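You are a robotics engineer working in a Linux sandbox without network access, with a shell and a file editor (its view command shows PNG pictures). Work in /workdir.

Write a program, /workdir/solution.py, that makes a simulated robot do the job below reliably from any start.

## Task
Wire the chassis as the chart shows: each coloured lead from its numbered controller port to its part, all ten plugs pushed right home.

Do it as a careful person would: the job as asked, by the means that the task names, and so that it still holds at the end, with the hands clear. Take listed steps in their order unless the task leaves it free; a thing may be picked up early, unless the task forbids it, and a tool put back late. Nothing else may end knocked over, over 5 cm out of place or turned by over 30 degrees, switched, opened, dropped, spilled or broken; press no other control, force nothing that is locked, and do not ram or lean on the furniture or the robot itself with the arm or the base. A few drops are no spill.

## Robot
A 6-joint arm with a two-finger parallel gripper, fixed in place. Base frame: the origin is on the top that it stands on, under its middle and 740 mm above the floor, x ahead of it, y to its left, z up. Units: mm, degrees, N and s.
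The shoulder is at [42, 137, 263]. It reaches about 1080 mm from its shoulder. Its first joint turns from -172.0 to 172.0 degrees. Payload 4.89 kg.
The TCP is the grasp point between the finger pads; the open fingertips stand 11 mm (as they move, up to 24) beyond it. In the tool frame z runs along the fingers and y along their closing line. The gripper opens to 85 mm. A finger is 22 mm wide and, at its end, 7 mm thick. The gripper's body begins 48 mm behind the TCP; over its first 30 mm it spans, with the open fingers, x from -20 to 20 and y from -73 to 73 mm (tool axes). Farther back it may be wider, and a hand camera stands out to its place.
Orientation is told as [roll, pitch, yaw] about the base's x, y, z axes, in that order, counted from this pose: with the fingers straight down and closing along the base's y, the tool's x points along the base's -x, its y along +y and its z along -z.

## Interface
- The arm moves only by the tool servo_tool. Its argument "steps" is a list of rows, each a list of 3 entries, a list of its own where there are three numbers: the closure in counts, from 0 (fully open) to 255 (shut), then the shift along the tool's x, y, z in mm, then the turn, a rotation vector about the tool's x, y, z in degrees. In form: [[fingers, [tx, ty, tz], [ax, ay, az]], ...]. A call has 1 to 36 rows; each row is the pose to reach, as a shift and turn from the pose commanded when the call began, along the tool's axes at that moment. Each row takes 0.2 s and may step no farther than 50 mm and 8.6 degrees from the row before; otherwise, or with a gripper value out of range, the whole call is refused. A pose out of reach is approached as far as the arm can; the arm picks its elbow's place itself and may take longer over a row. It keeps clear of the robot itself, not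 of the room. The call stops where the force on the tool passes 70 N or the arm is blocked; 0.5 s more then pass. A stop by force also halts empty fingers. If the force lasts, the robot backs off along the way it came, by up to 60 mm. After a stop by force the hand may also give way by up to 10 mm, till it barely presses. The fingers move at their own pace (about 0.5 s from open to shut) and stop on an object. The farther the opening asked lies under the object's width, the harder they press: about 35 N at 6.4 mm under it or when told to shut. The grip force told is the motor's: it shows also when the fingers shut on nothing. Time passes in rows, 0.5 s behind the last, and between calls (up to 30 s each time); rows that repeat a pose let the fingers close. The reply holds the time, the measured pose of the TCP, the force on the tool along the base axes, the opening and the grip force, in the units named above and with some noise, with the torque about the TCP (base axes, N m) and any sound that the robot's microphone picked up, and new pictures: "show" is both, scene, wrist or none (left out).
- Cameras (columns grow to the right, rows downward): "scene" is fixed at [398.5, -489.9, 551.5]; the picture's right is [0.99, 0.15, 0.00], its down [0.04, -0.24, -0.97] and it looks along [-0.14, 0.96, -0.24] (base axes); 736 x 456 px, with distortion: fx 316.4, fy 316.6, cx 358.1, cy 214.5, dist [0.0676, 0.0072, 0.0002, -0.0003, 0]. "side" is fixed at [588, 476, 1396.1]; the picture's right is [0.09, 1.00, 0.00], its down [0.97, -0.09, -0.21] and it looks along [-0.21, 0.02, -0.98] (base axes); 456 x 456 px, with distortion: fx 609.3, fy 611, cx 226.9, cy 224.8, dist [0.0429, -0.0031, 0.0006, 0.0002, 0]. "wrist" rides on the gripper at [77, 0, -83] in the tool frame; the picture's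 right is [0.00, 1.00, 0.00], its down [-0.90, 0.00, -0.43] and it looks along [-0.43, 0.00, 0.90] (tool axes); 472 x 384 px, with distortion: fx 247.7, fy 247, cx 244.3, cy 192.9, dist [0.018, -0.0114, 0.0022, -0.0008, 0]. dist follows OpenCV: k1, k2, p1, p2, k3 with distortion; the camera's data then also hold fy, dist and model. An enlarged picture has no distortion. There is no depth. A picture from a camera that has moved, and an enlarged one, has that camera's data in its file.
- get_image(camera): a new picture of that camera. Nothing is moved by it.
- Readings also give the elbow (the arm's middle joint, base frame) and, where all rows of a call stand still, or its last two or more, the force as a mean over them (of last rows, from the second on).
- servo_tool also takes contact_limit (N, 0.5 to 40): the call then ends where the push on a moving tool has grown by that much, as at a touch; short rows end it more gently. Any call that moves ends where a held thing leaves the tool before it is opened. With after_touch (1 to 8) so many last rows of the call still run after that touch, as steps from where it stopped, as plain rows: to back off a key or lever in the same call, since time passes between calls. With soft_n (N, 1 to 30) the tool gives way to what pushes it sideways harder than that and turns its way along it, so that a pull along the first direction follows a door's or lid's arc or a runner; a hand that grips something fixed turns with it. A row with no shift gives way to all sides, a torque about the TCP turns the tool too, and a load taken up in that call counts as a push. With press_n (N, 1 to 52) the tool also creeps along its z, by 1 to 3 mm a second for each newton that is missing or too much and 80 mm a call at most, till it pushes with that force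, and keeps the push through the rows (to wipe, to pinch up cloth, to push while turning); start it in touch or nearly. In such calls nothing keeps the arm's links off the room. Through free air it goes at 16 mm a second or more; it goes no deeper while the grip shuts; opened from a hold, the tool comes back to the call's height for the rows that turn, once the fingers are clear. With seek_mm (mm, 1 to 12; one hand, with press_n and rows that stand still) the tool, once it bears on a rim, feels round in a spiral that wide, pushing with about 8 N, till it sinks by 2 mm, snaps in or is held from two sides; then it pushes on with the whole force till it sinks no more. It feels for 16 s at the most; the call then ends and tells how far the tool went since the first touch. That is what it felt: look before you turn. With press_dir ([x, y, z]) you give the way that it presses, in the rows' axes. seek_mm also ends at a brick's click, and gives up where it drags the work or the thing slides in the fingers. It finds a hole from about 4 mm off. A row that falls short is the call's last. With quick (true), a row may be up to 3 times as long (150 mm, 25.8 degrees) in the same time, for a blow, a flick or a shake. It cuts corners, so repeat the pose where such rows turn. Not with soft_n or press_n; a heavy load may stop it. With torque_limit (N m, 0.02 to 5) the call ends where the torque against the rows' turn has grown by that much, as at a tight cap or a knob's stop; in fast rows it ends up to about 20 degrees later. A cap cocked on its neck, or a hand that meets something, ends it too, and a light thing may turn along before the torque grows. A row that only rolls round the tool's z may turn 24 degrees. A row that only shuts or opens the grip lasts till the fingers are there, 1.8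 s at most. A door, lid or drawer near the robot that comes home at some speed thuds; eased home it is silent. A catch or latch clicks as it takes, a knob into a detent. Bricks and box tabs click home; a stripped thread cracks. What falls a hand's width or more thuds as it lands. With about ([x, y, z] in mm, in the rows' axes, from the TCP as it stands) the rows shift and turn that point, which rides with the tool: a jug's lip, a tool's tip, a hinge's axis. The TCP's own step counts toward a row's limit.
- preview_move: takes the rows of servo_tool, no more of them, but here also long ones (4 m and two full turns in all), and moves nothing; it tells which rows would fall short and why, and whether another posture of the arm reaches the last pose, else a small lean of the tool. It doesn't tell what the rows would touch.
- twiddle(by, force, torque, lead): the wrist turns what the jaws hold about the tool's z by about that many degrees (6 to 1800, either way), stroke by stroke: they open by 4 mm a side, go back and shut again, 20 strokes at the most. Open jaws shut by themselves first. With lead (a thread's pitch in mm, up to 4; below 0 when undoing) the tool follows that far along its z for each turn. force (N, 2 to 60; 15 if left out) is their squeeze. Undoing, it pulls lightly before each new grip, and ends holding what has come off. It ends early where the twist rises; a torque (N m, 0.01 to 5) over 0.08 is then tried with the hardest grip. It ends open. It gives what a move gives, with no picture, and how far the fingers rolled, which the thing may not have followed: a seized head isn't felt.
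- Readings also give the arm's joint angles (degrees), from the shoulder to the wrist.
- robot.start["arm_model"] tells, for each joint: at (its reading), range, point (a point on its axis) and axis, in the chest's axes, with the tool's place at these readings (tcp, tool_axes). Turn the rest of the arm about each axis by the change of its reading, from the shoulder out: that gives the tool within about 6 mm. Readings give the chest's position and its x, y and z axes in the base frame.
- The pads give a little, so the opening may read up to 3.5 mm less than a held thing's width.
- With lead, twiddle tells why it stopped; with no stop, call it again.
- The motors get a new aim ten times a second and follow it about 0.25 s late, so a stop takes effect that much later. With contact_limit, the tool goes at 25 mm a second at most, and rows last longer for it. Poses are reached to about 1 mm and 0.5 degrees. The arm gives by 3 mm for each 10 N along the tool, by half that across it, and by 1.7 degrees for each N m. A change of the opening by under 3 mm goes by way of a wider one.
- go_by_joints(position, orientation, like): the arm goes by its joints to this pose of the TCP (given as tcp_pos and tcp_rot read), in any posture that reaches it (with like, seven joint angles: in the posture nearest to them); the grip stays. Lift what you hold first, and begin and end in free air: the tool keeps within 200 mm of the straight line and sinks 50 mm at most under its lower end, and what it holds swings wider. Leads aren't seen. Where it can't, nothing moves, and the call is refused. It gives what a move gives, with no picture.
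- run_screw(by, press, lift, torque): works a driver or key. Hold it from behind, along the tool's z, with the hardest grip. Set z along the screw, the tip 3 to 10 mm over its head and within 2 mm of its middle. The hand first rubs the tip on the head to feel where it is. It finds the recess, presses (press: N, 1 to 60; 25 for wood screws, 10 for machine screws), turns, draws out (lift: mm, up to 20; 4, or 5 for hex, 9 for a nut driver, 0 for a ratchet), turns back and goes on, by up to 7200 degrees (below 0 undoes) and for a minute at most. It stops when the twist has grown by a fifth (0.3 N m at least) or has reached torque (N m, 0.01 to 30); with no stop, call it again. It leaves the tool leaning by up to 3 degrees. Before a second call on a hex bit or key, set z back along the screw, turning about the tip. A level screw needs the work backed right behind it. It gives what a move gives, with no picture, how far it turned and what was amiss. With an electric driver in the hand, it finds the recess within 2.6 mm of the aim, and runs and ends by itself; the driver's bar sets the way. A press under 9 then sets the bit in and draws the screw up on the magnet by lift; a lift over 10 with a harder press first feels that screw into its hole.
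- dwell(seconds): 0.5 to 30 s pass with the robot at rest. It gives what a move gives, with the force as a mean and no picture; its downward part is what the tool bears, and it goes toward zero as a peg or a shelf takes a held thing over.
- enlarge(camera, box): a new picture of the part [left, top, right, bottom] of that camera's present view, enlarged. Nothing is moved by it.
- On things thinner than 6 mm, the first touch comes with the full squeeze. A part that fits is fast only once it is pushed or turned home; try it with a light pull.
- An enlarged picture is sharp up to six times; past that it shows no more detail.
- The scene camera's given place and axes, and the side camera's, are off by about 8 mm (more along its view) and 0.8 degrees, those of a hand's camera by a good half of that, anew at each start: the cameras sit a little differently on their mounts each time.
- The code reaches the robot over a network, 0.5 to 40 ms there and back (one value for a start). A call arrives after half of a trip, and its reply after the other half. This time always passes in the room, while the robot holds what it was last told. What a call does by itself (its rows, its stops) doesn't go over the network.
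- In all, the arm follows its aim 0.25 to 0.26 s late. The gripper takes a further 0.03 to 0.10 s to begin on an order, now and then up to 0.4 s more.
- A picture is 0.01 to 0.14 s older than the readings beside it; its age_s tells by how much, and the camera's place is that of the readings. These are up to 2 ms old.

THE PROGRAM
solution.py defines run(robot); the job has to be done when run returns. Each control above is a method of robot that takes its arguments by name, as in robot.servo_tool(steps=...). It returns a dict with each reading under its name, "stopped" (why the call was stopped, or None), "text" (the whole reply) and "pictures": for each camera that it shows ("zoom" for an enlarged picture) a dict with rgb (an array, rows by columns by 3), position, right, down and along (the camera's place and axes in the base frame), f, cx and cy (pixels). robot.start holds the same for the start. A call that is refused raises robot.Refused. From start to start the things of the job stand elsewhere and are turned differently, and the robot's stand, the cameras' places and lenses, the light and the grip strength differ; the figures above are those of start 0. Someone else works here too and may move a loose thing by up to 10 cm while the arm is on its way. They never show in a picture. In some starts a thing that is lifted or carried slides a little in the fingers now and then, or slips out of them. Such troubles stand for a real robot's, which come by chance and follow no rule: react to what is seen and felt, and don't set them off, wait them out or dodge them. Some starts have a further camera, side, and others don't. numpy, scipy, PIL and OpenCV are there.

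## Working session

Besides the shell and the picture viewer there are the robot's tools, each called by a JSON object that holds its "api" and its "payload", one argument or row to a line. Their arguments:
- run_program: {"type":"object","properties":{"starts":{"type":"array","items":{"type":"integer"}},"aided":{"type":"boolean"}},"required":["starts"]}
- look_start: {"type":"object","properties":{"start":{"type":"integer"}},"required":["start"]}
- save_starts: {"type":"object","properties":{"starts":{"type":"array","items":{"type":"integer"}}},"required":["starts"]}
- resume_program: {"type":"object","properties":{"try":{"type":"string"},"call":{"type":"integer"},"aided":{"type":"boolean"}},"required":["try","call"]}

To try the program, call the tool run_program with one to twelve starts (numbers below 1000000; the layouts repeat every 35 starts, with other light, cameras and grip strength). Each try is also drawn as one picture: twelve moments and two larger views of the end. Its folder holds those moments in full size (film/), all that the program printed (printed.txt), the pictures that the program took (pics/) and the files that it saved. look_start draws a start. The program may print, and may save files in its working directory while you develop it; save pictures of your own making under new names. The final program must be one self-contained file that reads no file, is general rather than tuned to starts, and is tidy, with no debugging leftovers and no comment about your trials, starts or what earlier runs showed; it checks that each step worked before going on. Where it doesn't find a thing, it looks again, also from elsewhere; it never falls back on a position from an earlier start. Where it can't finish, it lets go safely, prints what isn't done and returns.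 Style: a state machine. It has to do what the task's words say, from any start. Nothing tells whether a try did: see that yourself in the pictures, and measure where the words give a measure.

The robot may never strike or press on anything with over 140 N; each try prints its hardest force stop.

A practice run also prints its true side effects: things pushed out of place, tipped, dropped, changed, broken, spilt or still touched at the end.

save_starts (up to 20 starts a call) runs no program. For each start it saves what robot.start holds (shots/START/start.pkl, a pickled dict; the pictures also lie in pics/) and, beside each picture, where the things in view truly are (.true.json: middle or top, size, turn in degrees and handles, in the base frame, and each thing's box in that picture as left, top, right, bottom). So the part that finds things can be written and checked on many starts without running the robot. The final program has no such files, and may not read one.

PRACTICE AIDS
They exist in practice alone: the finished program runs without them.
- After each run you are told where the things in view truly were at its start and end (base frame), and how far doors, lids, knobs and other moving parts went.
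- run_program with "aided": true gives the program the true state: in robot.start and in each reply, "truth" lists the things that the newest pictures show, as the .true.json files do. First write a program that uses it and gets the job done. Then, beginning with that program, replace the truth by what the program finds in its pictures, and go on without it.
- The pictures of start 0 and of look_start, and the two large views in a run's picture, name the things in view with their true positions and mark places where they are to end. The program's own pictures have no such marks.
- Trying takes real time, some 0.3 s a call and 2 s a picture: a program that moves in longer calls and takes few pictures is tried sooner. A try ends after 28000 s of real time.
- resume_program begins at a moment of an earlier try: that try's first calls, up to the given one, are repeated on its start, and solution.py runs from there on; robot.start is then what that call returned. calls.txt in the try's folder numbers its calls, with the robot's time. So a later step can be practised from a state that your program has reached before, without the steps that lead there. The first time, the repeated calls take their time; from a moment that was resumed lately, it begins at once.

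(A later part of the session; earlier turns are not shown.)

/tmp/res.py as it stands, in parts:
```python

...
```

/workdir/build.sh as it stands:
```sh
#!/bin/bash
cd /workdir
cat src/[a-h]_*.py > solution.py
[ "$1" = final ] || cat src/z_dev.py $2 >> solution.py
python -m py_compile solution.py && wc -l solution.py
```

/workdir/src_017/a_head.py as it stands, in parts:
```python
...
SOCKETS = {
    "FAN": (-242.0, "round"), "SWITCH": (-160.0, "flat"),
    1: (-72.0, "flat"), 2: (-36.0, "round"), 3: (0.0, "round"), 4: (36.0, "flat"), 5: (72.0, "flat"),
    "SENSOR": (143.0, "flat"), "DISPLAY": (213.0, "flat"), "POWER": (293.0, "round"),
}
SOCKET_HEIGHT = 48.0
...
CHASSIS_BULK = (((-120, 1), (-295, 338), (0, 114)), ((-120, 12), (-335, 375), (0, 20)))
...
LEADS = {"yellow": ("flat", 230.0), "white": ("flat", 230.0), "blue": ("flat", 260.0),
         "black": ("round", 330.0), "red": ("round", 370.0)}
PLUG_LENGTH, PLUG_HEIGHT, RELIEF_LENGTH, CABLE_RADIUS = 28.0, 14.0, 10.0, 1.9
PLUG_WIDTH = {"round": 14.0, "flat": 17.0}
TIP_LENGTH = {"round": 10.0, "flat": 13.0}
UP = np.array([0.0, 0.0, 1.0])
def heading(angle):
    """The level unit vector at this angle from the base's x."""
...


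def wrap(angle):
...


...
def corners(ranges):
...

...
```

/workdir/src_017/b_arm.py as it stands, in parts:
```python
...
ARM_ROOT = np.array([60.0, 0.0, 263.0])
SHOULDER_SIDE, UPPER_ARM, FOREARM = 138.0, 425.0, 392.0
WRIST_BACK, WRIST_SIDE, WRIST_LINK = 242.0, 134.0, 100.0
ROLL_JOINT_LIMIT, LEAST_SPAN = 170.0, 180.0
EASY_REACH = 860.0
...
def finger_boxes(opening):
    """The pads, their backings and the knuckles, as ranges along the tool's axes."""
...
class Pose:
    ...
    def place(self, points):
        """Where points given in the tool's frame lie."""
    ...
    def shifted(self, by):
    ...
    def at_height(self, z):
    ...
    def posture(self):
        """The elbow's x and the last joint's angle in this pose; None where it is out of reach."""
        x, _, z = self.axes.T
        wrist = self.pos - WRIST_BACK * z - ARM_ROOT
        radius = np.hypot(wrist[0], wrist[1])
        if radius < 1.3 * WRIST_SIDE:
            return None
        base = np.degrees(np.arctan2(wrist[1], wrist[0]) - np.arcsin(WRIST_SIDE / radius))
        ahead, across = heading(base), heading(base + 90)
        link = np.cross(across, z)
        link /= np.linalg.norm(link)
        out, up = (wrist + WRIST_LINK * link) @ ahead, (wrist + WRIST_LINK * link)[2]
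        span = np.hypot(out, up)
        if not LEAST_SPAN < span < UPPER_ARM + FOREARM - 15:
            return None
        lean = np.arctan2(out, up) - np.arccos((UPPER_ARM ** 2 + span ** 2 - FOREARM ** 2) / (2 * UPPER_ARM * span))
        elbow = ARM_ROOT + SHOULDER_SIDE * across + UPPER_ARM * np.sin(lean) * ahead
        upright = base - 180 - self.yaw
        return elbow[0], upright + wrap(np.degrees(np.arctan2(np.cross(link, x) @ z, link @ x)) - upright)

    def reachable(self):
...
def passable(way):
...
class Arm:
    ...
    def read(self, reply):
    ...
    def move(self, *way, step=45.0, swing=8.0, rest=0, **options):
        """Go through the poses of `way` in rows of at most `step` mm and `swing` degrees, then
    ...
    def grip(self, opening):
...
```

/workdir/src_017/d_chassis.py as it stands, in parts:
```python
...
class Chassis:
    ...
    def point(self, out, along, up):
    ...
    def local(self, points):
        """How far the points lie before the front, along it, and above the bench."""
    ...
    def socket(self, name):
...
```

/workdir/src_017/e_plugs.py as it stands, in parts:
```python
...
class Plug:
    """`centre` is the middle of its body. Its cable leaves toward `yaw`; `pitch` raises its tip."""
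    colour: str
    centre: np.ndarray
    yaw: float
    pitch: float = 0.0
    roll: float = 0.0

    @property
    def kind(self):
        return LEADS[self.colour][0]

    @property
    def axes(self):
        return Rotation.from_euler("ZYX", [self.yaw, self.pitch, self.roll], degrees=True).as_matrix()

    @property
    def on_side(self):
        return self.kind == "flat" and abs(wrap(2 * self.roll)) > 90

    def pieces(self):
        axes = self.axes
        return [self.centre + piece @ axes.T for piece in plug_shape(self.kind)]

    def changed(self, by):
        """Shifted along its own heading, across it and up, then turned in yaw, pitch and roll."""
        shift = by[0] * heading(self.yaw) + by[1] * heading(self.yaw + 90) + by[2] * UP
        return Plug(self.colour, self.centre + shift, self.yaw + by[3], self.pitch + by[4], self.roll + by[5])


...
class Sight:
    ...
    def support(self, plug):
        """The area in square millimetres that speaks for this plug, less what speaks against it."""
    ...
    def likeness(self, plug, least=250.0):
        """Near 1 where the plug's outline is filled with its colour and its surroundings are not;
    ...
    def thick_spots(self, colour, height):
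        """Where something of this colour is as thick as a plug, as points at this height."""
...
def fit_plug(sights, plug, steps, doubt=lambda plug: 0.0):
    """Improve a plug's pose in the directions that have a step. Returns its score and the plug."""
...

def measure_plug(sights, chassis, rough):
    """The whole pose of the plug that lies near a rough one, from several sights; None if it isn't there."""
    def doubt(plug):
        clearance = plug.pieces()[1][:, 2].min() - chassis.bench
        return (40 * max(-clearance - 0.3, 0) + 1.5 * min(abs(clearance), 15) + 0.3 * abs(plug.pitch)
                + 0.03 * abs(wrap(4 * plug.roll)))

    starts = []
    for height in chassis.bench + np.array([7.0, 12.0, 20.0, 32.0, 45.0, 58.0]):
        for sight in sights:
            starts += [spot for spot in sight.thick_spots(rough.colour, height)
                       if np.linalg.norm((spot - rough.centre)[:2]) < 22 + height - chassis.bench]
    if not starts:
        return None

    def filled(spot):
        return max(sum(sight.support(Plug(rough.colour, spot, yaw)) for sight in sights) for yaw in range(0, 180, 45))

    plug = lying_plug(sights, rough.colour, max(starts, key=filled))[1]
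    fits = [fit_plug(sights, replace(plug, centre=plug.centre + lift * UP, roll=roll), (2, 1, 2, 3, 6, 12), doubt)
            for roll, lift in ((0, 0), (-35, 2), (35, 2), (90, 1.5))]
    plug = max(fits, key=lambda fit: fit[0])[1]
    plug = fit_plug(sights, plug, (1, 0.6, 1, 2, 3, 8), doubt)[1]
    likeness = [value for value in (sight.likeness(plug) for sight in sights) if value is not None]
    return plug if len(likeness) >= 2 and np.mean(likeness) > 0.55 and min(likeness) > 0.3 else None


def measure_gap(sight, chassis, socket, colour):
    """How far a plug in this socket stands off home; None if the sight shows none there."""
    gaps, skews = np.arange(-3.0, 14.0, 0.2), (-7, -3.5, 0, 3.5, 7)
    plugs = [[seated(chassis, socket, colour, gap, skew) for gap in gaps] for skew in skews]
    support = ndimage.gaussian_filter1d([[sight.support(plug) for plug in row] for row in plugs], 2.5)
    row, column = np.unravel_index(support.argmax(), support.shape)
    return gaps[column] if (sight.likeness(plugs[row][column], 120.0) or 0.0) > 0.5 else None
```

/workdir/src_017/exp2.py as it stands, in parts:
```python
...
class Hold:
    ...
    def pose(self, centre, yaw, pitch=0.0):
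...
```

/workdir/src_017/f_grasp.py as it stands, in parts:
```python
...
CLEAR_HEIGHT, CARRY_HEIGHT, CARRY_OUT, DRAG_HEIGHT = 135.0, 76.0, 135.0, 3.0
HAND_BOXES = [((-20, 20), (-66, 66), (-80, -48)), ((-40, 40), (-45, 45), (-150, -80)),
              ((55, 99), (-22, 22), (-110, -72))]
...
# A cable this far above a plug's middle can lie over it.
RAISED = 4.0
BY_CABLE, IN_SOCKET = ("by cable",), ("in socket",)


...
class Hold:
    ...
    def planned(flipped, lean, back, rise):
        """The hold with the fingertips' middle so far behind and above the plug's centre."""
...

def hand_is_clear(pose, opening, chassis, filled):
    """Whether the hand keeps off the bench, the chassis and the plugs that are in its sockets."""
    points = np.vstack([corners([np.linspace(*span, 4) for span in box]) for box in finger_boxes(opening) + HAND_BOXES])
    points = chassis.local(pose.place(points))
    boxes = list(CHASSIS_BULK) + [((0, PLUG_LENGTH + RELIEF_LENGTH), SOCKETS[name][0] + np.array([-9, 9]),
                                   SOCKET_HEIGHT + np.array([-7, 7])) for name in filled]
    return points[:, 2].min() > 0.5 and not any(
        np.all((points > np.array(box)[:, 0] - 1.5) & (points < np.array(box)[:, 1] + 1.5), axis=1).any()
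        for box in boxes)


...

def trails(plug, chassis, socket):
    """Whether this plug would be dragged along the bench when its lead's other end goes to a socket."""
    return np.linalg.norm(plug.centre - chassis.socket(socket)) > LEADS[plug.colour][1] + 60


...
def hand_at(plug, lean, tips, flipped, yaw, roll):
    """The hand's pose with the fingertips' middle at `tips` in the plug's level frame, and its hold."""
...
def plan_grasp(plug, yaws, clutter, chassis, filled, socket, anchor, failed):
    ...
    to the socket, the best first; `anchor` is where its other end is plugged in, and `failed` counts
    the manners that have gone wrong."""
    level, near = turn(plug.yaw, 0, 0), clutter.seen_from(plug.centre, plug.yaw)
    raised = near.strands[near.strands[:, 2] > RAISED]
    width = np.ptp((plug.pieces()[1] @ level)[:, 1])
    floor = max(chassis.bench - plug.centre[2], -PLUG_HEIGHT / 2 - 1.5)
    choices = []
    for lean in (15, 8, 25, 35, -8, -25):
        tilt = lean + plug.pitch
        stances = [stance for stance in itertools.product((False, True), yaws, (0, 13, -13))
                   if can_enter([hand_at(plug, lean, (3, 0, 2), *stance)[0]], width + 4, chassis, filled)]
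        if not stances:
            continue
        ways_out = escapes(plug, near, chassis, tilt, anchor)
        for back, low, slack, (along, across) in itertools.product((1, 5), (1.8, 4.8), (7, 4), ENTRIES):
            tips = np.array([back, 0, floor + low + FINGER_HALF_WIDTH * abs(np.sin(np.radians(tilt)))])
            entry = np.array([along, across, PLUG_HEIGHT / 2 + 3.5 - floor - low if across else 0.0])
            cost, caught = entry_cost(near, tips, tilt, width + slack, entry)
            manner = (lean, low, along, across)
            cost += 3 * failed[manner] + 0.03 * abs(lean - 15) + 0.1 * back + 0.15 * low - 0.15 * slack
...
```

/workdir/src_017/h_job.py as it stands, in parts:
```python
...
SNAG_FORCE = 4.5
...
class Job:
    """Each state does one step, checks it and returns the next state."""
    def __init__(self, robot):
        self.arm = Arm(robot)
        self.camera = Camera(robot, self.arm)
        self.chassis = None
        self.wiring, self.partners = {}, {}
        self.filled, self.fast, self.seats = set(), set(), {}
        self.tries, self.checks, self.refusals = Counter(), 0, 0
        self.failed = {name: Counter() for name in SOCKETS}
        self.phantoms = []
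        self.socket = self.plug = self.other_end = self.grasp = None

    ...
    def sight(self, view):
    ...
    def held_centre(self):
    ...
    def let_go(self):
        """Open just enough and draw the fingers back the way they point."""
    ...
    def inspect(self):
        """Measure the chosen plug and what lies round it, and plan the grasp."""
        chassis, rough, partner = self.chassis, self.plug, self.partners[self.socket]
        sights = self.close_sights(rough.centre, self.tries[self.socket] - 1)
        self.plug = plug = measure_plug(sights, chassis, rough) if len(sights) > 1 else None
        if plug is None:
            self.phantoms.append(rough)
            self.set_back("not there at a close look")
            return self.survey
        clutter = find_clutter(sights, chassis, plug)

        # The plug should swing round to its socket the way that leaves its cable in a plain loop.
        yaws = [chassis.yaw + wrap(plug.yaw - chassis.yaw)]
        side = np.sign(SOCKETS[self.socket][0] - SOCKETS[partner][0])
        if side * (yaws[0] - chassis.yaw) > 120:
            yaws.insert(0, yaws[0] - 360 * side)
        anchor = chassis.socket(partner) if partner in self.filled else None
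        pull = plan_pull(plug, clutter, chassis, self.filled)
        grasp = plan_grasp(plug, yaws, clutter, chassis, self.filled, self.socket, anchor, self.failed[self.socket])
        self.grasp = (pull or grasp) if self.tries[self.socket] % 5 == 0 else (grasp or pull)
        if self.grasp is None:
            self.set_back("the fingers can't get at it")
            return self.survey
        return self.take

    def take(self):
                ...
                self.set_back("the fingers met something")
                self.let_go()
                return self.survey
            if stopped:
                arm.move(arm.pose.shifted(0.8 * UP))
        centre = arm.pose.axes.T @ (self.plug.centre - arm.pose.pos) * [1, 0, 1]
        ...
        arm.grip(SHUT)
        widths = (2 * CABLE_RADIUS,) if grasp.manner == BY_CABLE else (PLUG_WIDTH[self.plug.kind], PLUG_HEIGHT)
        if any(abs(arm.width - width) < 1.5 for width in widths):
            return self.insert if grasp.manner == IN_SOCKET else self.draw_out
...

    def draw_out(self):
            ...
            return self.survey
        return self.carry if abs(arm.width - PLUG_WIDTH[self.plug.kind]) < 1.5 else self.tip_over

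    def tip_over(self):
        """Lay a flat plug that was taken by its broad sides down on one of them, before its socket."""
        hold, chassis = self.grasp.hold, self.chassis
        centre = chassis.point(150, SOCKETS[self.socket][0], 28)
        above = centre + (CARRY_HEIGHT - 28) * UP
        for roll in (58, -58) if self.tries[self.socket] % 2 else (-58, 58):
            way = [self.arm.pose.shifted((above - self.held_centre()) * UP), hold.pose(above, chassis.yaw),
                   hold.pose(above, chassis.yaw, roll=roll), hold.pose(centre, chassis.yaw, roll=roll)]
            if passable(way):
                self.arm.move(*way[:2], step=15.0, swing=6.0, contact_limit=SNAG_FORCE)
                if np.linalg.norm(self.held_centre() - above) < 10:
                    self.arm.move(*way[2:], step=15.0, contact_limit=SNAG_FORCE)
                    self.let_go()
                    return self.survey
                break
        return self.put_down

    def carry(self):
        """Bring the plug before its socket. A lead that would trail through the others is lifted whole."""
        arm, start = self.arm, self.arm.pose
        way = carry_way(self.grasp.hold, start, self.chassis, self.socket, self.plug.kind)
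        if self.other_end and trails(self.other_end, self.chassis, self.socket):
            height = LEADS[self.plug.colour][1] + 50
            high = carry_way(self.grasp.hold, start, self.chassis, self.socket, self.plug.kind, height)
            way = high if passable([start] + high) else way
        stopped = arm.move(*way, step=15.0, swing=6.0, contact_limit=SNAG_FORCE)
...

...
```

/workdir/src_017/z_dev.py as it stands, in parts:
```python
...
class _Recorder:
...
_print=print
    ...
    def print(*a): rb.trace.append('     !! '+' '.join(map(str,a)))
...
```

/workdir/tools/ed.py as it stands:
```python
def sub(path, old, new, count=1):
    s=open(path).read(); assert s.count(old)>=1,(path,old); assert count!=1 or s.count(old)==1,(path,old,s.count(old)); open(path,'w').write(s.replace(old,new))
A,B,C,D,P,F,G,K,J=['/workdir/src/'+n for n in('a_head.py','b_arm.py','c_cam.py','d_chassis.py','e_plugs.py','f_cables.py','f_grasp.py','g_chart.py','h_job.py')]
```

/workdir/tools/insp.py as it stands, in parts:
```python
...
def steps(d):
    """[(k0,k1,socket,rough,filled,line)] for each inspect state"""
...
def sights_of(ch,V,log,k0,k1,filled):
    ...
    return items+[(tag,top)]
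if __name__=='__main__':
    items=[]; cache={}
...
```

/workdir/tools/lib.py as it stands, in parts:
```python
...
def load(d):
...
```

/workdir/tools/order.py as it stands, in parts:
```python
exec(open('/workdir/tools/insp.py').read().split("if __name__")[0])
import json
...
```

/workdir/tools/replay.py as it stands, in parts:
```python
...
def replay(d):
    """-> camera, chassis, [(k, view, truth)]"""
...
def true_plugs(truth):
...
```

{"api": "resume_program", "payload": {
  "try": "017_start46",
  "call": 107,
  "aided": true
}}

```text
start 46: the program ran to its end; ended at 274 s after 53 calls; force stops 0; side effects: none; picture: runs/018_start46/film.png
truly, at the start (base frame, mm): yellow lead middle [364.0, 704.0, 3.0]; yellow plug middle [299.0, 639.0, 7.0], turned 113.0 degrees; yellow plug middle [272.0, 704.0, 7.0], turned 113.0 degrees; black lead middle [358.0, 293.0, 3.0]; black plug middle [250.0, 249.0, 7.0], turned 84.0 degrees; black plug middle [262.0, 359.0, 7.0], turned 84.0 degrees; red lead middle [428.0, 450.0, 3.0]; red plug middle [293.0, 417.0, 7.0], turned 68.0 degrees; red plug middle [352.0, 566.0, 7.0], turned 69.0 degrees; white lead middle [352.0, 106.0, 3.0]; white plug middle [258.0, 116.0, 7.0], turned 63.0 degrees; white plug middle [290.0, 178.0, 7.0], turned 63.0 degrees; blue lead middle [449.0, 849.0, 3.0]; blue plug middle [367.0, 785.0, 7.0], turned 105.0 degrees; blue plug middle [346.0, 862.0, 7.0], turned 105.0 degrees
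truly, at the end (base frame, mm): yellow lead middle [494.0, 469.0, 25.0]; yellow plug middle [424.0, 505.0, 14.0], turned -64.0 degrees; yellow plug middle [435.0, 528.0, 9.0], turned 165.0 degrees; black lead middle [320.0, 359.0, 34.0]; black plug middle [230.0, 256.0, 49.0], turned 90.0 degrees; black plug middle [229.0, 462.0, 49.0], turned 90.0 degrees; red lead middle [389.0, 488.0, 15.0]; red plug middle [230.0, 498.0, 49.0], turned 90.0 degrees; red plug middle [352.0, 568.0, 7.0], turned 76.0 degrees; white lead middle [352.0, 106.0, 3.0]; white plug middle [258.0, 116.0, 7.0], turned 63.0 degrees; white plug middle [290.0, 178.0, 7.0], turned 63.0 degrees; blue lead middle [449.0, 849.0, 3.0]; blue plug middle [367.0, 785.0, 7.0], turned 105.0 degrees; blue plug middle [346.0, 862.0, 7.0], turned 105.0 degrees
old True
top held [135. -89. 280.] free [199. -43.  30.] -149 15 [17.0, 14.0, 51.0]
 held [ 122. -102.  246.] free [203. -56.  25.] -145 31 [17.0, 14.0, 51.0]
 held [ 106. -113.  212.] free [203. -63.  21.] -136 49 [17.0, 14.0, 51.0]
 held [  93. -125.  177.] free [203. -63.  21.] -136 48 [17.0, 14.0, 51.0]
 held [  79. -136.  144.] free [203. -63.  21.] -136 48 [17.0, 14.0, 51.0]
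 held [  65. -149.  110.] free [203. -63.  21.] -137 49 [17.0, 14.0, 51.0]
 held [  52. -160.   76.] free [203. -63.  21.] -136 49 [17.0, 14.0, 51.0]
y25 True
top held [166. -11. 280.] free [218.   2.  26.] -128 13 [17.0, 14.0, 51.0]
 held [148. -30. 262.] free [219.   3.  26.] -125 13 [17.0, 14.0, 51.0]
 held [129. -50. 242.] free [220.  -0.  26.] -123 16 [17.0, 14.0, 51.0]
 held [114. -70. 225.] free [220.  -6.  26.] -119 23 [17.0, 14.0, 51.0]
 held [ 94. -90. 205.] free [216. -16.  22.] -108 41 [17.0, 14.0, 51.0]
 held [  83. -109.  173.] free [214. -16.  11.] 162 76 [17.0, 14.0, 51.0]
 held [  71. -127.  142.] free [214. -18.   9.] -138 90 [17.0, 14.0, 51.0]
 held [  60. -145.  110.] free [212. -18.  10.] -109 90 [17.0, 14.0, 51.0]
 held [  51. -159.   77.] free [202. -15.   9.] -99 90 [17.0, 14.0, 51.0]
y0 True
top held [150.  26. 279.] free [219.  26.  26.] -151 7 [17.0, 14.0, 51.0]
 held [133.   2. 261.] free [219.  21.  26.] -150 15 [17.0, 14.0, 51.0]
 held [115. -26. 243.] free [218.  14.  25.] -146 28 [17.0, 14.0, 51.0]
 held [ 98. -54. 224.] free [215.   7.  22.] -136 43 [17.0, 14.0, 51.0]
 held [ 80. -81. 204.] free [211.   3.  19.] -126 55 [17.0, 14.0, 51.0]
 held [  72. -101.  173.] free [211.  -1.  15.] -123 70 [17.0, 14.0, 51.0]
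 held [  64. -124.  142.] free [212.  -6.  11.] -120 86 [17.0, 14.0, 51.0]
 held [  55. -145.  109.] free [212.  -7.   9.] -109 90 [17.0, 14.0, 51.0]
 held [  50. -160.   77.] free [202.  -5.   9.] -103 90 [17.0, 14.0, 51.0]
0 setbacks; ['     !! Not done: the plugs of SWITCH, 1, 4, 5, SENSOR, DISPLAY, POWER'] 219 s
```

```bash
cd /workdir && cat > /tmp/exp.py <<'E'
COL='yellow'
def _state(self):
    T=[t for t in self.arm.reply.get('truth',[]) if t['name']==COL+' plug']
    h=self.held_centre(); T.sort(key=lambda t:-np.linalg.norm(t['centre']-h))
    t=T[0]; c=self.chassis.local(np.array(t['centre']))-[0,SOCKETS[self.socket][0],0]
    return f"({c[0]:.0f},{c[1]:.0f},{c[2]:.0f} y{wrap(t['yaw']-90):.0f} t{t['tilt']})"
def _carry(self):
    arm,ch,hold=self.arm,self.chassis,self.grasp.hold; rb=arm.robot
    goal=SOCKETS[self.socket][0]; H=290
    arm.move(arm.pose.shifted((H-ch.local(self.held_centre())[2])*UP),step=15.0)
    rb.get_image(camera='scene')
    P=lambda o,a,u,y=0,r=0:hold.pose(ch.point(o,goal+a,u),ch.yaw+y,roll=r)
    V={}
    for y,r in ((0,30),(0,-30),(25,30),(25,-30),(0,50),(0,-50),(25,0)):
        V[f'y{y}r{r}']=[P(150,200,H,y,r),P(85,90,205,y,r),P(65,25,110,y,r)]
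    V['in']=[P(185,0,H),P(110,0,215),P(60,0,130)]
    V['in40']=[P(185,80,H),P(90,40,215),P(55,10,130)]
    V['low']=[P(165,230,H,25),P(110,170,200,25),P(90,110,76,25)]
    V['low0']=[P(165,230,H),P(90,210,200),P(70,150,76)]
    V['y-25']=[P(165,200,H,-25),P(85,90,205,-25),P(65,25,110,-25)]
    for n,way in V.items():
        way=way+[P(51,0,76),P(45,0,52)]; top=way[0].at_height(way[0].pos[2]+30)
        if not passable([top]+way): _print(n,'not passable'); continue
        arm.move(arm.pose.at_height(top.pos[2]),top,step=20.0,swing=6.0,rest=8); s=_state(self)
        for p in way:
            st=arm.move(p,step=15.0,swing=6.0); s+=' '+_state(self)+(' STOP' if st else '')
        _print(n,s)
        arm.move(*way[::-1],step=25.0,swing=8.0)
    arm.move(*way,step=25.0)
    return None
Job.carry=_carry
E
cat /tmp/res.py /tmp/exp.py > /tmp/x.py; ./build.sh x /tmp/x.py
```

```text
1646 solution.py
```

{"api": "resume_program", "payload": {
  "try": "017_start46",
  "call": 107,
  "aided": true
}}

```text
start 46: the program ran to its end; ended at 399 s after 95 calls; force stops 0; side effects: none; picture: runs/019_start46/film.png
truly, at the start (base frame, mm): yellow lead middle [364.0, 704.0, 3.0]; yellow plug middle [299.0, 639.0, 7.0], turned 113.0 degrees; yellow plug middle [272.0, 704.0, 7.0], turned 113.0 degrees; black lead middle [358.0, 293.0, 3.0]; black plug middle [250.0, 249.0, 7.0], turned 84.0 degrees; black plug middle [262.0, 359.0, 7.0], turned 84.0 degrees; red lead middle [428.0, 450.0, 3.0]; red plug middle [293.0, 417.0, 7.0], turned 68.0 degrees; red plug middle [352.0, 566.0, 7.0], turned 69.0 degrees; white lead middle [352.0, 106.0, 3.0]; white plug middle [258.0, 116.0, 7.0], turned 63.0 degrees; white plug middle [290.0, 178.0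, 7.0], turned 63.0 degrees; blue lead middle [449.0, 849.0, 3.0]; blue plug middle [367.0, 785.0, 7.0], turned 105.0 degrees; blue plug middle [346.0, 862.0, 7.0], turned 105.0 degrees
truly, at the end (base frame, mm): yellow lead middle [374.0, 356.0, 8.0]; yellow plug middle [256.0, 337.0, 9.0], turned 90.0 degrees; yellow plug middle [409.0, 474.0, 7.0], turned -6.0 degrees; black lead middle [317.0, 358.0, 25.0]; black plug middle [230.0, 256.0, 49.0], turned 90.0 degrees; black plug middle [229.0, 462.0, 49.0], turned 90.0 degrees; red lead middle [379.0, 471.0, 14.0]; red plug middle [230.0, 498.0, 49.0], turned 89.0 degrees; red plug middle [350.0, 567.0, 7.0], turned 57.0 degrees; white lead middle [352.0, 106.0, 3.0]; white plug middle [258.0, 116.0, 7.0], turned 63.0 degrees; white plug middle [290.0, 178.0, 7.0], turned 63.0 degrees; blue lead middle [449.0, 849.0, 3.0]; blue plug middle [367.0, 785.0, 7.0], turned 105.0 degrees; blue plug middle [346.0, 862.0, 7.0], turned 105.0 degrees; wiring chart middle [-56.0, 598.0, 133.0], turned 92.0 degrees
y0r30 (211,242,62 y-174 t13) (217,237,33 y-175 t12) (211,209,17 y-168 t62) (211,202,13 y130 t88) (182,173,8 y-88 t88) (182,173,8 y-88 t87)
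y0r-30 (218,204,68 y-145 t8) (218,204,37 y-144 t8) (208,178,19 y-123 t57) (207,165,11 y-104 t90) (196,167,7 y-99 t88) (196,167,8 y-99 t87)
y25r30 not passable
y25r-30 (212,221,63 y-123 t7) (211,225,34 y-121 t7) (203,205,19 y-106 t51) (203,205,19 y-106 t51) (203,205,19 y-106 t50) (203,205,19 y-106 t51)
y0r50 not passable
y0r-50 (215,194,68 y-136 t8) (215,194,40 y-136 t8) (206,169,18 y-122 t57) (204,155,11 y-101 t90) (194,155,8 y-95 t87) (194,155,8 y-95 t86)
y25r0 (208,235,58 y-136 t6) (206,239,27 y-136 t7) (200,216,17 y-119 t64) (197,210,15 y-96 t92) (175,171,7 y-86 t88) (175,171,8 y-86 t87)
in (249,11,57 y-161 t7) (250,14,26 y-160 t8) (242,-1,22 y-144 t43) (241,7,9 y-132 t90) (240,8,9 y60 t90) (238,9,9 y81 t90)
in40 (250,70,56 y-173 t5) (251,77,29 y-170 t7) (237,64,20 y-150 t51) (234,57,9 y-137 t90) (232,58,9 y143 t90) (230,58,9 y177 t90)
low (231,227,58 y-150 t5) (228,247,28 y-148 t5) (224,231,15 y-168 t66) (223,230,9 y-124 t90) (200,205,8 y-109 t89) (200,205,8 y-109 t89)
low0 (230,237,57 y-169 t8) (231,237,29 y-169 t8) (221,223,15 y166 t66) (220,220,9 y118 t90) (195,203,11 y-102 t87) (192,204,10 y-101 t83)
y-25 (226,185,59 y166 t10) (228,181,28 y165 t9) (218,159,17 y168 t63) (218,159,17 y169 t63) (218,159,17 y169 t63) (218,159,17 y169 t63)
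0 setbacks; ['     !! Not done: the plugs of SWITCH, 1, 4, 5, SENSOR, DISPLAY, POWER'] 644 s
```

```bash
cd /workdir && python - <<'E'
exec(open('/workdir/tools/replay.py').read())
import pickle
log=pickle.load(open('runs/019_start46/log.pkl','rb'))
print(len(log))
for k,(n,kw,r) in enumerate(log):
    if (32<=k<=46 or k>83) and 'force' in r:
        T=[t for t in r.get('truth',[]) if t['name'].startswith('yellow')]
        print(k,r['time'],r['force'],[(t['centre'],t['yaw'],t['tilt']) for t in T if t['name'].endswith('plug')])
print(T)
E
```

```text
94
32 252.9 [0.0, 0.0, 0.0] [([280.0, 362.0, 111.0], 90.0, 92), ([422.0, 503.0, 11.0], -14.0, 90)]
33 254.8 [-0.2, 0.3, 0.4] [([266.0, 338.0, 76.0], 90.0, 95), ([411.0, 505.0, 7.0], -9.0, 88)]
34 255.8 [0.2, -0.4, -0.1] [([259.0, 338.0, 50.0], 90.0, 96), ([411.0, 505.0, 8.0], -9.0, 87)]
35 260.1 [-0.4, 0.8, -1.4] [([365.0, 537.0, 289.0], 90.0, 95), ([426.0, 525.0, 33.0], -58.0, 7)]
36 263.8 [0.5, -1.2, -0.4] [([366.0, 539.0, 319.0], 115.0, 95), ([427.0, 559.0, 63.0], -33.0, 7)]
37 264.7 [1.5, 0.2, 0.2] [([364.0, 537.0, 289.0], 115.0, 95), ([426.0, 563.0, 34.0], -31.0, 7)]
38 267.4 [0.4, -0.4, -0.2] [([300.0, 427.0, 204.0], 115.0, 95), ([418.0, 543.0, 19.0], -16.0, 51)]
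39 269.6 [0.2, 0.0, 0.0] [([280.0, 362.0, 109.0], 115.0, 95), ([418.0, 543.0, 19.0], -16.0, 51)]
40 271.9 [-0.2, -0.2, 0.5] [([265.0, 339.0, 75.0], 90.0, 95), ([418.0, 543.0, 19.0], -16.0, 50)]
41 272.8 [0.2, -0.2, -1.3] [([260.0, 338.0, 51.0], 90.0, 96), ([418.0, 543.0, 19.0], -16.0, 51)]
42 277.5 [0.0, -0.3, -0.6] [([363.0, 537.0, 289.0], 115.0, 95), ([420.0, 558.0, 33.0], -31.0, 8)]
43 281.4 [-0.6, 0.2, -0.3] [([364.0, 537.0, 319.0], 90.0, 93), ([430.0, 532.0, 68.0], -46.0, 8)]
44 282.3 [-0.6, -0.2, 0.0] [([365.0, 538.0, 290.0], 90.0, 94), ([430.0, 532.0, 40.0], -46.0, 8)]
45 285.2 [-0.4, 0.1, 0.2] [([299.0, 428.0, 203.0], 90.0, 94), ([421.0, 507.0, 18.0], -32.0, 57)]
46 287.3 [-0.1, -0.8, -0.6] [([280.0, 362.0, 109.0], 90.0, 93), ([419.0, 493.0, 11.0], -11.0, 90)]
84 377.8 [0.8, -0.1, -0.9] [([379.0, 568.0, 289.0], 90.0, 98), ([429.0, 583.0, 28.0], -78.0, 12)]
85 381.3 [-0.3, -0.1, -0.2] [([379.0, 539.0, 319.0], 65.0, 98), ([441.0, 523.0, 59.0], -104.0, 10)]
86 382.4 [0.3, 0.8, -0.3] [([379.0, 539.0, 289.0], 65.0, 98), ([443.0, 519.0, 28.0], -105.0, 9)]
87 385.1 [0.1, -1.1, -1.2] [([300.0, 429.0, 204.0], 65.0, 98), ([433.0, 497.0, 17.0], -102.0, 63)]
88 387.2 [-0.4, 0.0, -0.3] [([279.0, 363.0, 109.0], 65.0, 98), ([433.0, 497.0, 17.0], -101.0, 63)]
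89 388.8 [-0.1, -0.1, -0.1] [([264.0, 339.0, 74.0], 90.0, 98), ([433.0, 497.0, 17.0], -101.0, 63)]
90 389.7 [-0.1, 1.3, 0.3] [([259.0, 339.0, 51.0], 90.0, 98), ([433.0, 497.0, 17.0], -101.0, 63)]
91 393.8 [0.8, -0.7, -0.6] [([379.0, 538.0, 289.0], 65.0, 98), ([433.0, 501.0, 27.0], -107.0, 4)]
92 397.9 [-0.4, -0.1, -0.2] [([260.0, 338.0, 50.0], 90.0, 98), ([409.0, 474.0, 7.0], -7.0, 89)]
93 399.2 [0.6, 0.3, -0.5] [([256.0, 337.0, 9.0], 90.0, 79), ([409.0, 474.0, 7.0], -6.0, 89)]
[{'name': 'yellow lead', 'centre': [374.0, 356.0, 8.0], 'corners': [[279.0, 337.0, 14.0], [370.0, 310.0, 9.0], [415.0, 356.0, 2.0], [406.0, 451.0, 8.0]], 'top_z': 17.0}, {'name': 'yellow plug', 'centre': [256.0, 337.0, 9.0], 'size': [17.0, 14.0, 51.0], 'yaw': 90.0, 'tilt': 79, 'foot_top_z': [-3.0, 21.0]}, {'name': 'yellow plug', 'centre': [409.0, 474.0, 7.0], 'size': [17.0, 14.0, 51.0], 'yaw': -6.0, 'tilt': 89, 'foot_top_z': [0.0, 15.0]}]
```

```bash
cd /workdir && ls /tmp/res.py /tmp/exp.py src_017 | head -20; diff -rq src src_017; wc -l solution.py
```

```text
/tmp/exp.py
/tmp/res.py

src_017:
a_head.py
b_arm.py
c_cam.py
d_chassis.py
dev_log.py
e_plugs.py
exp1.py
exp2.py
exp3.py
f_cables.py
f_grasp.py
g_chart.py
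h_job.py
z_dev.py
1646 solution.py
```

```bash
cd /workdir && python - <<'E'
exec(open('tools/ed.py').read())
# wrist clearance
sub(B,'WRIST_BACK, WRIST_SIDE, WRIST_LINK = 242.0, 134.0, 100.0\n','WRIST_BACK, WRIST_SIDE, WRIST_LINK, WRIST_RADIUS = 242.0, 134.0, 100.0, 60.0\n')
sub(B,'''        """The elbow's x and the last joint's angle in this pose; None where it is out of reach."""''',
'''        """The elbow's x, the last joint's angle and the ends of the wrist's housings in this pose;
        None where it is out of reach."""''')
sub(B,'''        return elbow[0], upright + wrap(np.degrees(np.arctan2(np.cross(link, x) @ z, link @ x)) - upright)
''','''        roll = upright + wrap(np.degrees(np.arctan2(np.cross(link, x) @ z, link @ x)) - upright)
        ends = np.array([np.zeros(3), 1.6 * WRIST_LINK * link, WRIST_LINK * link - WRIST_SIDE * across])
        return elbow[0], roll, ARM_ROOT + wrist + ends
''')
old=open(G).read()
a=old.index('def hand_is_clear'); b=old.index('def trails(')
new='''def hand_points(pose, opening):
    boxes = finger_boxes(opening) + HAND_BOXES
    return pose.place(np.vstack([corners([np.linspace(*span, 4) for span in box]) for box in boxes]))


def hand_is_clear(pose, opening, chassis, filled):
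    """Whether the hand and the wrist keep off the bench, the chassis and the plugs in its sockets."""
    plugs = [((0, PLUG_LENGTH + RELIEF_LENGTH), SOCKETS[name][0] + np.array([-9, 9]), SOCKET_HEIGHT + np.array([-7, 7]))
             for name in filled]
    low, high = np.moveaxis(np.array(list(CHASSIS_BULK) + plugs), 2, 0)
    for points, margin in ((hand_points(pose, opening), 1.5), (pose.posture()[2], WRIST_RADIUS)):
        points = chassis.local(points)[:, None]
        if points[..., 2].min() < margin - 1 or np.all((points > low - margin) & (points < high + margin), axis=2).any():
            return False
    return True


def can_enter(way, opening, chassis, filled):
    return (way[0].at_height(CLEAR_HEIGHT).reachable()
            and all(pose.reachable() and hand_is_clear(pose, opening, chassis, filled) for pose in way))


def approach(hold, chassis, socket, kind):
    """The last poses of a plug's way, down to just before its socket."""
    near = PLUG_LENGTH / 2 + TIP_LENGTH[kind]
    return [hold.pose(chassis.point(near + gap, SOCKETS[socket][0], up), chassis.yaw)
            for gap, up in ((24, CARRY_HEIGHT), (14, SOCKET_HEIGHT + 2), (5, SOCKET_HEIGHT))]


def carry_way(hold, start, chassis, socket, kind):
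    """From the bench up, along the chassis over the other leads, and down before a socket."""
    _, along, up = chassis.local(start.place(hold.centre))
    goal = SOCKETS[socket][0]
    way = [start.shifted(max(CARRY_HEIGHT - up, 0) * UP)]
    if abs(goal - along) > 150:
        way.append(hold.pose(chassis.point(CARRY_OUT, goal + 70 * np.sign(along - goal), CARRY_HEIGHT), chassis.yaw))
    return way + approach(hold, chassis, socket, kind)


def hoist_way(hold, start, chassis, socket, other_end):
    """Up till the whole lead hangs, and down before a socket so that its other end is drawn out flat."""
    goal, length = SOCKETS[socket][0], LEADS[other_end.colour][1]
    side, top = np.sign(chassis.local(other_end.centre)[1] - goal), length + 60
    way = [start.shifted((top - chassis.local(start.place(hold.centre))[2]) * UP)]
    way += [hold.pose(chassis.point(out, goal + side * along, up), chassis.yaw)
            for out, along, up in ((150, length - 30, top), (85, 0.4 * length, 0.7 * top), (65, 25, 110))]
    return way + approach(hold, chassis, socket, other_end.kind)


'''
open(G,'w').write(old[:a]+new+old[b:])
sub(G,'''        tilt = lean + plug.pitch
        stances = [stance for stance in itertools.product((False, True), yaws, (0, 13, -13))
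                   if can_enter([hand_at(plug, lean, (3, 0, 2), *stance)[0]], width + 4, chassis, filled)]
        if not stances:''','''        tilt = lean + plug.pitch
        stances = [stance for stance in itertools.product((False, True), yaws, (0, 13, -13))
                   if can_enter([hand_at(plug, lean, (3, 0, 2), *stance)[0]], width + 4, chassis, filled)]
        if not stances or abs(tilt) > MOST_TILT:''')
sub(G,'RAISED = 4.0\n','RAISED = 4.0\nMOST_TILT = 42.0\n')
sub(J,'''            height = LEADS[self.plug.colour][1] + 50
            high = carry_way(self.grasp.hold, start, self.chassis, self.socket, self.plug.kind, height)
''','''            high = hoist_way(self.grasp.hold, start, self.chassis, self.socket, self.other_end)
''')
old=open(J).read()
a=old.index('    def tip_over'); b=old.index('    def carry(')
new='''    def tip_over(self):
        """Lean a flat plug that is not held by its narrow sides onto one edge, and push it over from there."""
        arm, hold, chassis = self.arm, self.grasp.hold, self.chassis
        yaw, opening = hold.yaw(arm.pose), arm.width + 5.5
        self.tipped[self.socket] += 1
        first = np.copysign(1, heading(yaw - 90) @ chassis.out) * (1 if self.tipped[self.socket] % 2 else -1)
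        for roll in first * np.array([45, 35, 25, -45, -35, -25]):
            low = hold.pose(self.held_centre(), yaw, roll=roll)
            low = low.shifted((1.5 - chassis.local(hand_points(low, opening))[:, 2].min()) * UP)
            way = [low.shifted(12 * UP), low, low.shifted(22 * np.sign(roll) * heading(yaw - 90) + 4 * UP)]
            if can_enter(way, opening, chassis, self.filled):
                arm.move(arm.pose.shifted(10 * UP), way[0], step=10.0, swing=5.0, contact_limit=SNAG_FORCE)
                arm.move(way[1], step=3.0, swing=5.0, contact_limit=SNAG_FORCE)
                arm.grip(opening)
                arm.move(arm.pose.shifted(way[2].pos - low.pos), step=3.0, contact_limit=SNAG_FORCE)
                self.let_go()
                return self.survey
        return self.put_down

'''
open(J,'w').write(old[:a]+new+old[b:])
sub(J,'self.tries, self.checks, self.refusals = Counter(), 0, 0','self.tries, self.tipped, self.checks, self.refusals = Counter(), Counter(), 0, 0')
sub(J,'''        widths = (2 * CABLE_RADIUS,) if grasp.manner == BY_CABLE else (PLUG_WIDTH[self.plug.kind], PLUG_HEIGHT)
        if any(abs(arm.width - width) < 1.5 for width in widths):''','''        widths = (2 * CABLE_RADIUS,) if grasp.manner == BY_CABLE else self.plug.widths
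        if any(abs(arm.width - width) < 1.5 for width in widths):''')
sub(J,'''        return self.carry if abs(arm.width - PLUG_WIDTH[self.plug.kind]) < 1.5 else self.tip_over''',
'''        return self.carry if self.plug.kind == "round" or abs(arm.width - PLUG_WIDTH["flat"]) < 1.5 else self.tip_over''')
sub(P,'''    @property
    def on_side(self):
        return self.kind == "flat" and abs(wrap(2 * self.roll)) > 90
''','''    @property
    def widths(self):
        """What fingers may measure across it: a side, or the diagonal where it leans on an edge."""
        sides = PLUG_WIDTH[self.kind], PLUG_HEIGHT
        return sides + (np.hypot(*sides),) * bool(abs(wrap(4 * self.roll)) > 100)
''')
sub(J,'self.tries[self.socket] % 5 == 0','self.tries[self.socket] % 4 == 0')
E
grep -n on_side src/*.py; python - <<'E'
exec(open('/workdir/tools/replay.py').read())
h=Hold.planned(False,15,1,-3)
for fl in (False,True):
    h=Hold.planned(fl,15,1,-3); p=h.pose(np.zeros(3),-90,roll=45); print(fl,-p.axes[:,2],heading(-90-90))
E
cat > /tmp/t.py <<'E'
exec(open('/workdir/tools/insp.py').read().split("if __name__")[0])
import time
for a in sys.argv[1:]:
    d,k=a.split(':'); d='runs/'+d; cam,ch,V,log=replay(d)
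    k0,k1,s,rough,filled,line=[x for x in steps(d) if x[0]==int(k)][0]
    SS=sights_of(ch,V,log,k0,k1,filled)
    T=[t for t in log[k1-1][2]['truth'] if t['name']==rough.colour+' plug']; t=min(T,key=lambda t:np.linalg.norm(t['centre']-rough.centre))
    t0=time.process_time(); p=measure_plug(SS,ch,rough)
    print(a,t['centre'],wrap(t['yaw']-90),t['tilt']-90,'|',p and (p.centre.round(),round(p.yaw),round(p.pitch),round(p.roll),round(np.mean([s.support(p) for s in SS])),np.round([s.likeness(p) for s in SS],2)),round(time.process_time()-t0,1))
E
sed -i 's/return plug if len(likeness)/print("   like",np.round(likeness,2),plug.centre.round(),round(plug.yaw),round(plug.pitch)); return plug if len(likeness)/' src/e_plugs.py
python /tmp/t.py 017_start38:115 017_start50:238 017_start50:250 017_start50:263 017_start51:140 017_start49:166 017_start53:407 017_start53:439 017_start53:471 017_start53:503 017_start53:535 017_start53:647
```

```text
False [-0.68 -0.26  0.68] [-1. -0.  0.]
True [-0.68 -0.26  0.68] [-1. -0.  0.]
   like [0.61 0.85 0.66] [414. 436.  20.] -156 21
017_start38:115 [422.0, 438.0, 25.0] -137.0 -63 | (array([414., 436.,  20.]), -156, 21, 71, 321, array([0.61, 0.85, 0.66], dtype=float32)) 2.6
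   like [0.6  0.43 0.5 ] [412. 478.  29.] -177 43
017_start50:238 [417.0, 476.0, 27.0] 153.0 -68 | None 3.2
   like [0.85 0.75 0.72] [416. 477.  27.] 54 -69
017_start50:250 [417.0, 476.0, 27.0] 153.0 -68 | (array([416., 477.,  27.]), 54, -69, 9, 352, array([0.85, 0.75, 0.72], dtype=float32)) 3.2
   like [0.74 0.47 0.77] [416. 476.  28.] -130 64
017_start50:263 [417.0, 476.0, 27.0] 153.0 -68 | (array([416., 476.,  28.]), -130, 64, -16, 214, array([0.74, 0.47, 0.77], dtype=float32)) 2.7
   like [0.53 0.9  0.65] [405. 471.  31.] -163 2
017_start51:140 [412.0, 472.0, 33.0] -154.0 -72 | (array([405., 471.,  31.]), -163, 2, 88, 330, array([0.53, 0.9 , 0.65], dtype=float32)) 2.0
   like [0.75 0.46 0.35] [417. 423.   9.] -102 0
017_start49:166 [418.0, 427.0, 10.0] -102.0 2 | None 2.1
   like [0.48 0.44 0.46] [336. 482.   8.] 46 0
017_start53:407 [329.0, 477.0, 7.0] 105.0 0 | None 2.1
   like [0.45 0.5  0.44] [336. 482.  10.] 57 4
017_start53:439 [329.0, 477.0, 7.0] 105.0 0 | None 2.3
   like [0.56 0.43 0.43] [337. 482.  10.] 56 7
017_start53:471 [348.0, 494.0, 7.0] 66.0 0 | None 2.3
   like [0.47 0.45 0.4 ] [335. 480.   9.] 55 1
017_start53:503 [348.0, 494.0, 7.0] 66.0 0 | None 2.6
   like [0.55 0.52 0.44] [338. 483.  11.] 54 7
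017_start53:535 [348.0, 494.0, 7.0] 66.0 0 | None 2.4
   like [0.54 0.42 0.38] [351. 480.  10.] 44 11
017_start53:647 [342.0, 474.0, 7.0] 100.0 0 | None 2.1
```

```bash
cd /workdir && nproc && python - <<'E'
exec(open('tools/ed.py').read())
old=open(P).read()
a=old.index('def measure_plug'); b=old.index('def measure_gap')
new='''def plug_guesses(sights, chassis, rough):
    """The few unlike poses near a rough one that the sights support best, lying or standing on the tip."""
    spots = [spot for height in (7.0, 12.0, 20.0, 27.0, 34.0, 45.0, 58.0) for sight in sights
             for spot in sight.thick_spots(rough.colour, chassis.bench + height)
             if np.linalg.norm((spot - rough.centre)[:2]) < 22 + height]

    def support(plug):
        return sum(sight.support(plug) for sight in sights)

    spots.sort(key=lambda spot: -max(support(Plug(rough.colour, spot, yaw)) for yaw in range(0, 180, 45)))
    spots = spots[:6] + [spot + 9 * heading(angle) for spot in spots[:1] for angle in range(0, 360, 45)]
    trials = [Plug(rough.colour, spot, yaw, pitch) for spot in spots for yaw in range(-180, 180, 20)
              for pitch in ((0, -35, -70) if spot[2] > chassis.bench + 15 else (0,))]
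    guesses = []
    for plug in sorted(trials, key=lambda plug: -support(plug)):
        if len(guesses) < 5 and all(np.linalg.norm(plug.centre - other.centre) > 12
                                    or plug.axes[:, 0] @ other.axes[:, 0] < 0.8 for other in guesses):
            guesses.append(plug)
    return guesses


def measure_plug(sights, chassis, rough):
    """The whole pose of the plug that lies near a rough one, from several sights; None if it isn't there."""
    def doubt(plug):
        clearance = plug.pieces()[1][:, 2].min() - chassis.bench
        return (40 * max(-clearance - 0.3, 0) + 1.5 * min(abs(clearance), 15) + 0.3 * abs(plug.pitch)
                + 0.03 * abs(wrap(4 * plug.roll)) + 2 * max(np.linalg.norm((plug.centre - rough.centre)[:2]) - 15, 0))

    def best(starts, steps):
        return max((fit_plug(sights, plug, steps, doubt) for plug in starts), key=lambda fit: fit[0])[1]

    guesses = plug_guesses(sights, chassis, rough)
    if not guesses:
        return None
    plug = best(guesses, (4, 2, 2, 8, 8, 0))
    plug = best([plug.changed((0, 0, lift, 0, 0, roll)) for roll, lift in ((0, 0), (-35, 1), (35, 1), (90, 1))],
                (2, 1, 2, 3, 6, 12))
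    plug = best([plug], (1, 0.6, 1, 2, 3, 8))
    likeness = [value for value in (sight.likeness(plug) for sight in sights) if value is not None]
    return plug if len(likeness) >= 2 and np.mean(likeness) > 0.55 and min(likeness) > 0.3 else None


'''
open(P,'w').write(old[:a]+new+old[b:])
E
python /tmp/t.py 017_start38:115 017_start50:238 017_start50:250 017_start50:263 017_start51:140 017_start49:166 017_start53:407 017_start53:439 017_start53:471 017_start53:503 017_start53:535 017_start53:647 | sed 's/array//g;s/, dtype=float32//'
```

```text
2
017_start38:115 [422.0, 438.0, 25.0] -137.0 -63 | (([421., 437.,  26.]), -55, -61, 97, 481, ([0.91, 0.91, 0.9 ])) 6.3
017_start50:238 [417.0, 476.0, 27.0] 153.0 -68 | (([416., 477.,  30.]), 69, -66, -5, 215, ([0.71, 0.45, 0.81])) 5.1
017_start50:250 [417.0, 476.0, 27.0] 153.0 -68 | (([416., 477.,  27.]), 71, -69, 79, 369, ([0.79, 0.74, 0.79])) 6.1
017_start50:263 [417.0, 476.0, 27.0] 153.0 -68 | (([416., 477.,  29.]), 68, -66, -4, 220, ([0.71, 0.49, 0.81])) 6.3
017_start51:140 [412.0, 472.0, 33.0] -154.0 -72 | (([412., 472.,  34.]), -64, -72, 91, 530, ([0.94, 0.91, 0.93])) 5.9
017_start49:166 [418.0, 427.0, 10.0] -102.0 2 | None 4.5
017_start53:407 [329.0, 477.0, 7.0] 105.0 0 | (([329., 478.,   7.]), 105, 0, 0, 534, ([0.77, 0.75, 0.79])) 4.9
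017_start53:439 [329.0, 477.0, 7.0] 105.0 0 | (([329., 478.,   7.]), 105, 0, 0, 583, ([0.78, 0.74, 0.77])) 4.5
017_start53:471 [348.0, 494.0, 7.0] 66.0 0 | (([329., 478.,   7.]), 105, 0, 91, 581, ([0.76, 0.73, 0.78])) 4.4
017_start53:503 [348.0, 494.0, 7.0] 66.0 0 | (([347., 494.,   8.]), 64, 0, 3, 533, ([0.67, 0.64, 0.66])) 4.4
017_start53:535 [348.0, 494.0, 7.0] 66.0 0 | (([329., 478.,   7.]), 105, 0, 0, 592, ([0.78, 0.76, 0.76])) 4.5
017_start53:647 [342.0, 474.0, 7.0] 100.0 0 | (([341., 475.,   7.]), 99, 0, -1, 562, ([0.8 , 0.74, 0.78])) 5.0
```

```bash
cd /workdir && cat > tools/reg.py <<'E'
"""regression of measure_plug on all logged inspections"""
exec(open('/workdir/tools/insp.py').read().split("if __name__")[0])
from multiprocessing import Pool
def one(d):
    cam,ch,V,log=replay(d); out=[]; n=0
    for k0,k1,s,rough,filled,line in steps(d):
        SS=sights_of(ch,V,log,k0,k1,filled)
        T=[t for t in true_plugs(log[k1-1][2].get('truth')) if t[0]==rough.colour]
        if len(SS)<2 or not T: continue
        p=measure_plug(SS,ch,rough); n+=1
        t=min(T,key=lambda t:np.linalg.norm(t[1]-(p or rough).centre))
        if p is None or np.linalg.norm(p.centre-t[1])>2.5 or (abs(wrap(p.yaw-t[2]))>8 and abs(wrap(2*p.roll))<60) or abs(p.pitch-(t[3]-90))>9:
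            out.append(f"{d[5:]}:{k0} {rough.colour} true {t[1].round()} {t[2]:.0f} {t[3]-90} rough {np.linalg.norm(rough.centre-t[1]):.0f} | "+('None' if p is None else f"{p.centre.round()} {p.yaw:.0f} {p.pitch:.0f} {p.roll:.0f}"))
    return n,out
if __name__=='__main__':
    cv2.setNumThreads(1)
    D=[d for a in sys.argv[1:] for d in sorted(glob.glob('runs/'+a))]
    R=Pool(2).map(one,D,1); print(sum(n for n,_ in R),'cases'); print('\n'.join(l for _,o in R for l in o))
E
(OMP_NUM_THREADS=1 python tools/reg.py '016*' '017*' > /tmp/reg.txt 2>&1 &) ; python tools/res.py 017_start46 138; cat > /tmp/stop.py <<'E'
_sv=Job.survey
def _s(self):
    self.n=getattr(self,'n',0)+1
    if STOP(self): return None
    return _sv(self)
_s.__name__='survey'; Job.survey=_s
E
(cat /tmp/res.py /tmp/stop.py; echo 'STOP=lambda j: 1 in j.filled or j.n>4') > /tmp/x.py; ./build.sh x /tmp/x.py
```

```text
{'FAN': -1.2, 3: 0.6, 2: -0.4, 'SWITCH': 0.2}
1666 solution.py
```

{"api": "resume_program", "payload": {
  "try": "017_start46",
  "call": 138,
  "aided": true
}}

```text
start 46: the program ran to its end; ended at 376 s after 58 calls; force stops 0; side effects: none; picture: runs/020_start46/film.png
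truly, at the start (base frame, mm): yellow lead middle [364.0, 704.0, 3.0]; yellow plug middle [299.0, 639.0, 7.0], turned 113.0 degrees; yellow plug middle [272.0, 704.0, 7.0], turned 113.0 degrees; black lead middle [358.0, 293.0, 3.0]; black plug middle [250.0, 249.0, 7.0], turned 84.0 degrees; black plug middle [262.0, 359.0, 7.0], turned 84.0 degrees; red lead middle [428.0, 450.0, 3.0]; red plug middle [293.0, 417.0, 7.0], turned 68.0 degrees; red plug middle [352.0, 566.0, 7.0], turned 69.0 degrees; white lead middle [352.0, 106.0, 3.0]; white plug middle [258.0, 116.0, 7.0], turned 63.0 degrees; white plug middle [290.0, 178.0, 7.0], turned 63.0 degrees; blue lead middle [449.0, 849.0, 3.0]; blue plug middle [367.0, 785.0, 7.0], turned 105.0 degrees; blue plug middle [346.0, 862.0, 7.0], turned 105.0 degrees
truly, at the end (base frame, mm): yellow lead middle [310.0, 382.0, 34.0]; yellow plug middle [228.0, 338.0, 49.0], turned 90.0 degrees; yellow plug middle [228.0, 426.0, 49.0], turned 90.0 degrees; black lead middle [319.0, 359.0, 31.0]; black plug middle [230.0, 256.0, 49.0], turned 90.0 degrees; black plug middle [229.0, 462.0, 49.0], turned 90.0 degrees; red lead middle [390.0, 489.0, 15.0]; red plug middle [230.0, 498.0, 49.0], turned 90.0 degrees; red plug middle [352.0, 567.0, 7.0], turned 75.0 degrees; white lead middle [352.0, 106.0, 3.0]; white plug middle [258.0, 116.0, 7.0], turned 63.0 degrees; white plug middle [290.0, 178.0, 7.0], turned 63.0 degrees; blue lead middle [449.0, 849.0, 3.0]; blue plug middle [367.0, 785.0, 7.0], turned 105.0 degrees; blue plug middle [346.0, 862.0, 7.0], turned 105.0 degrees; wiring chart middle [-56.0, 598.0, 133.0], turned 92.0 degrees
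0 setbacks; ['     !! Not done: the plugs of 4, 5, SENSOR, DISPLAY, POWER'] 227 s
```

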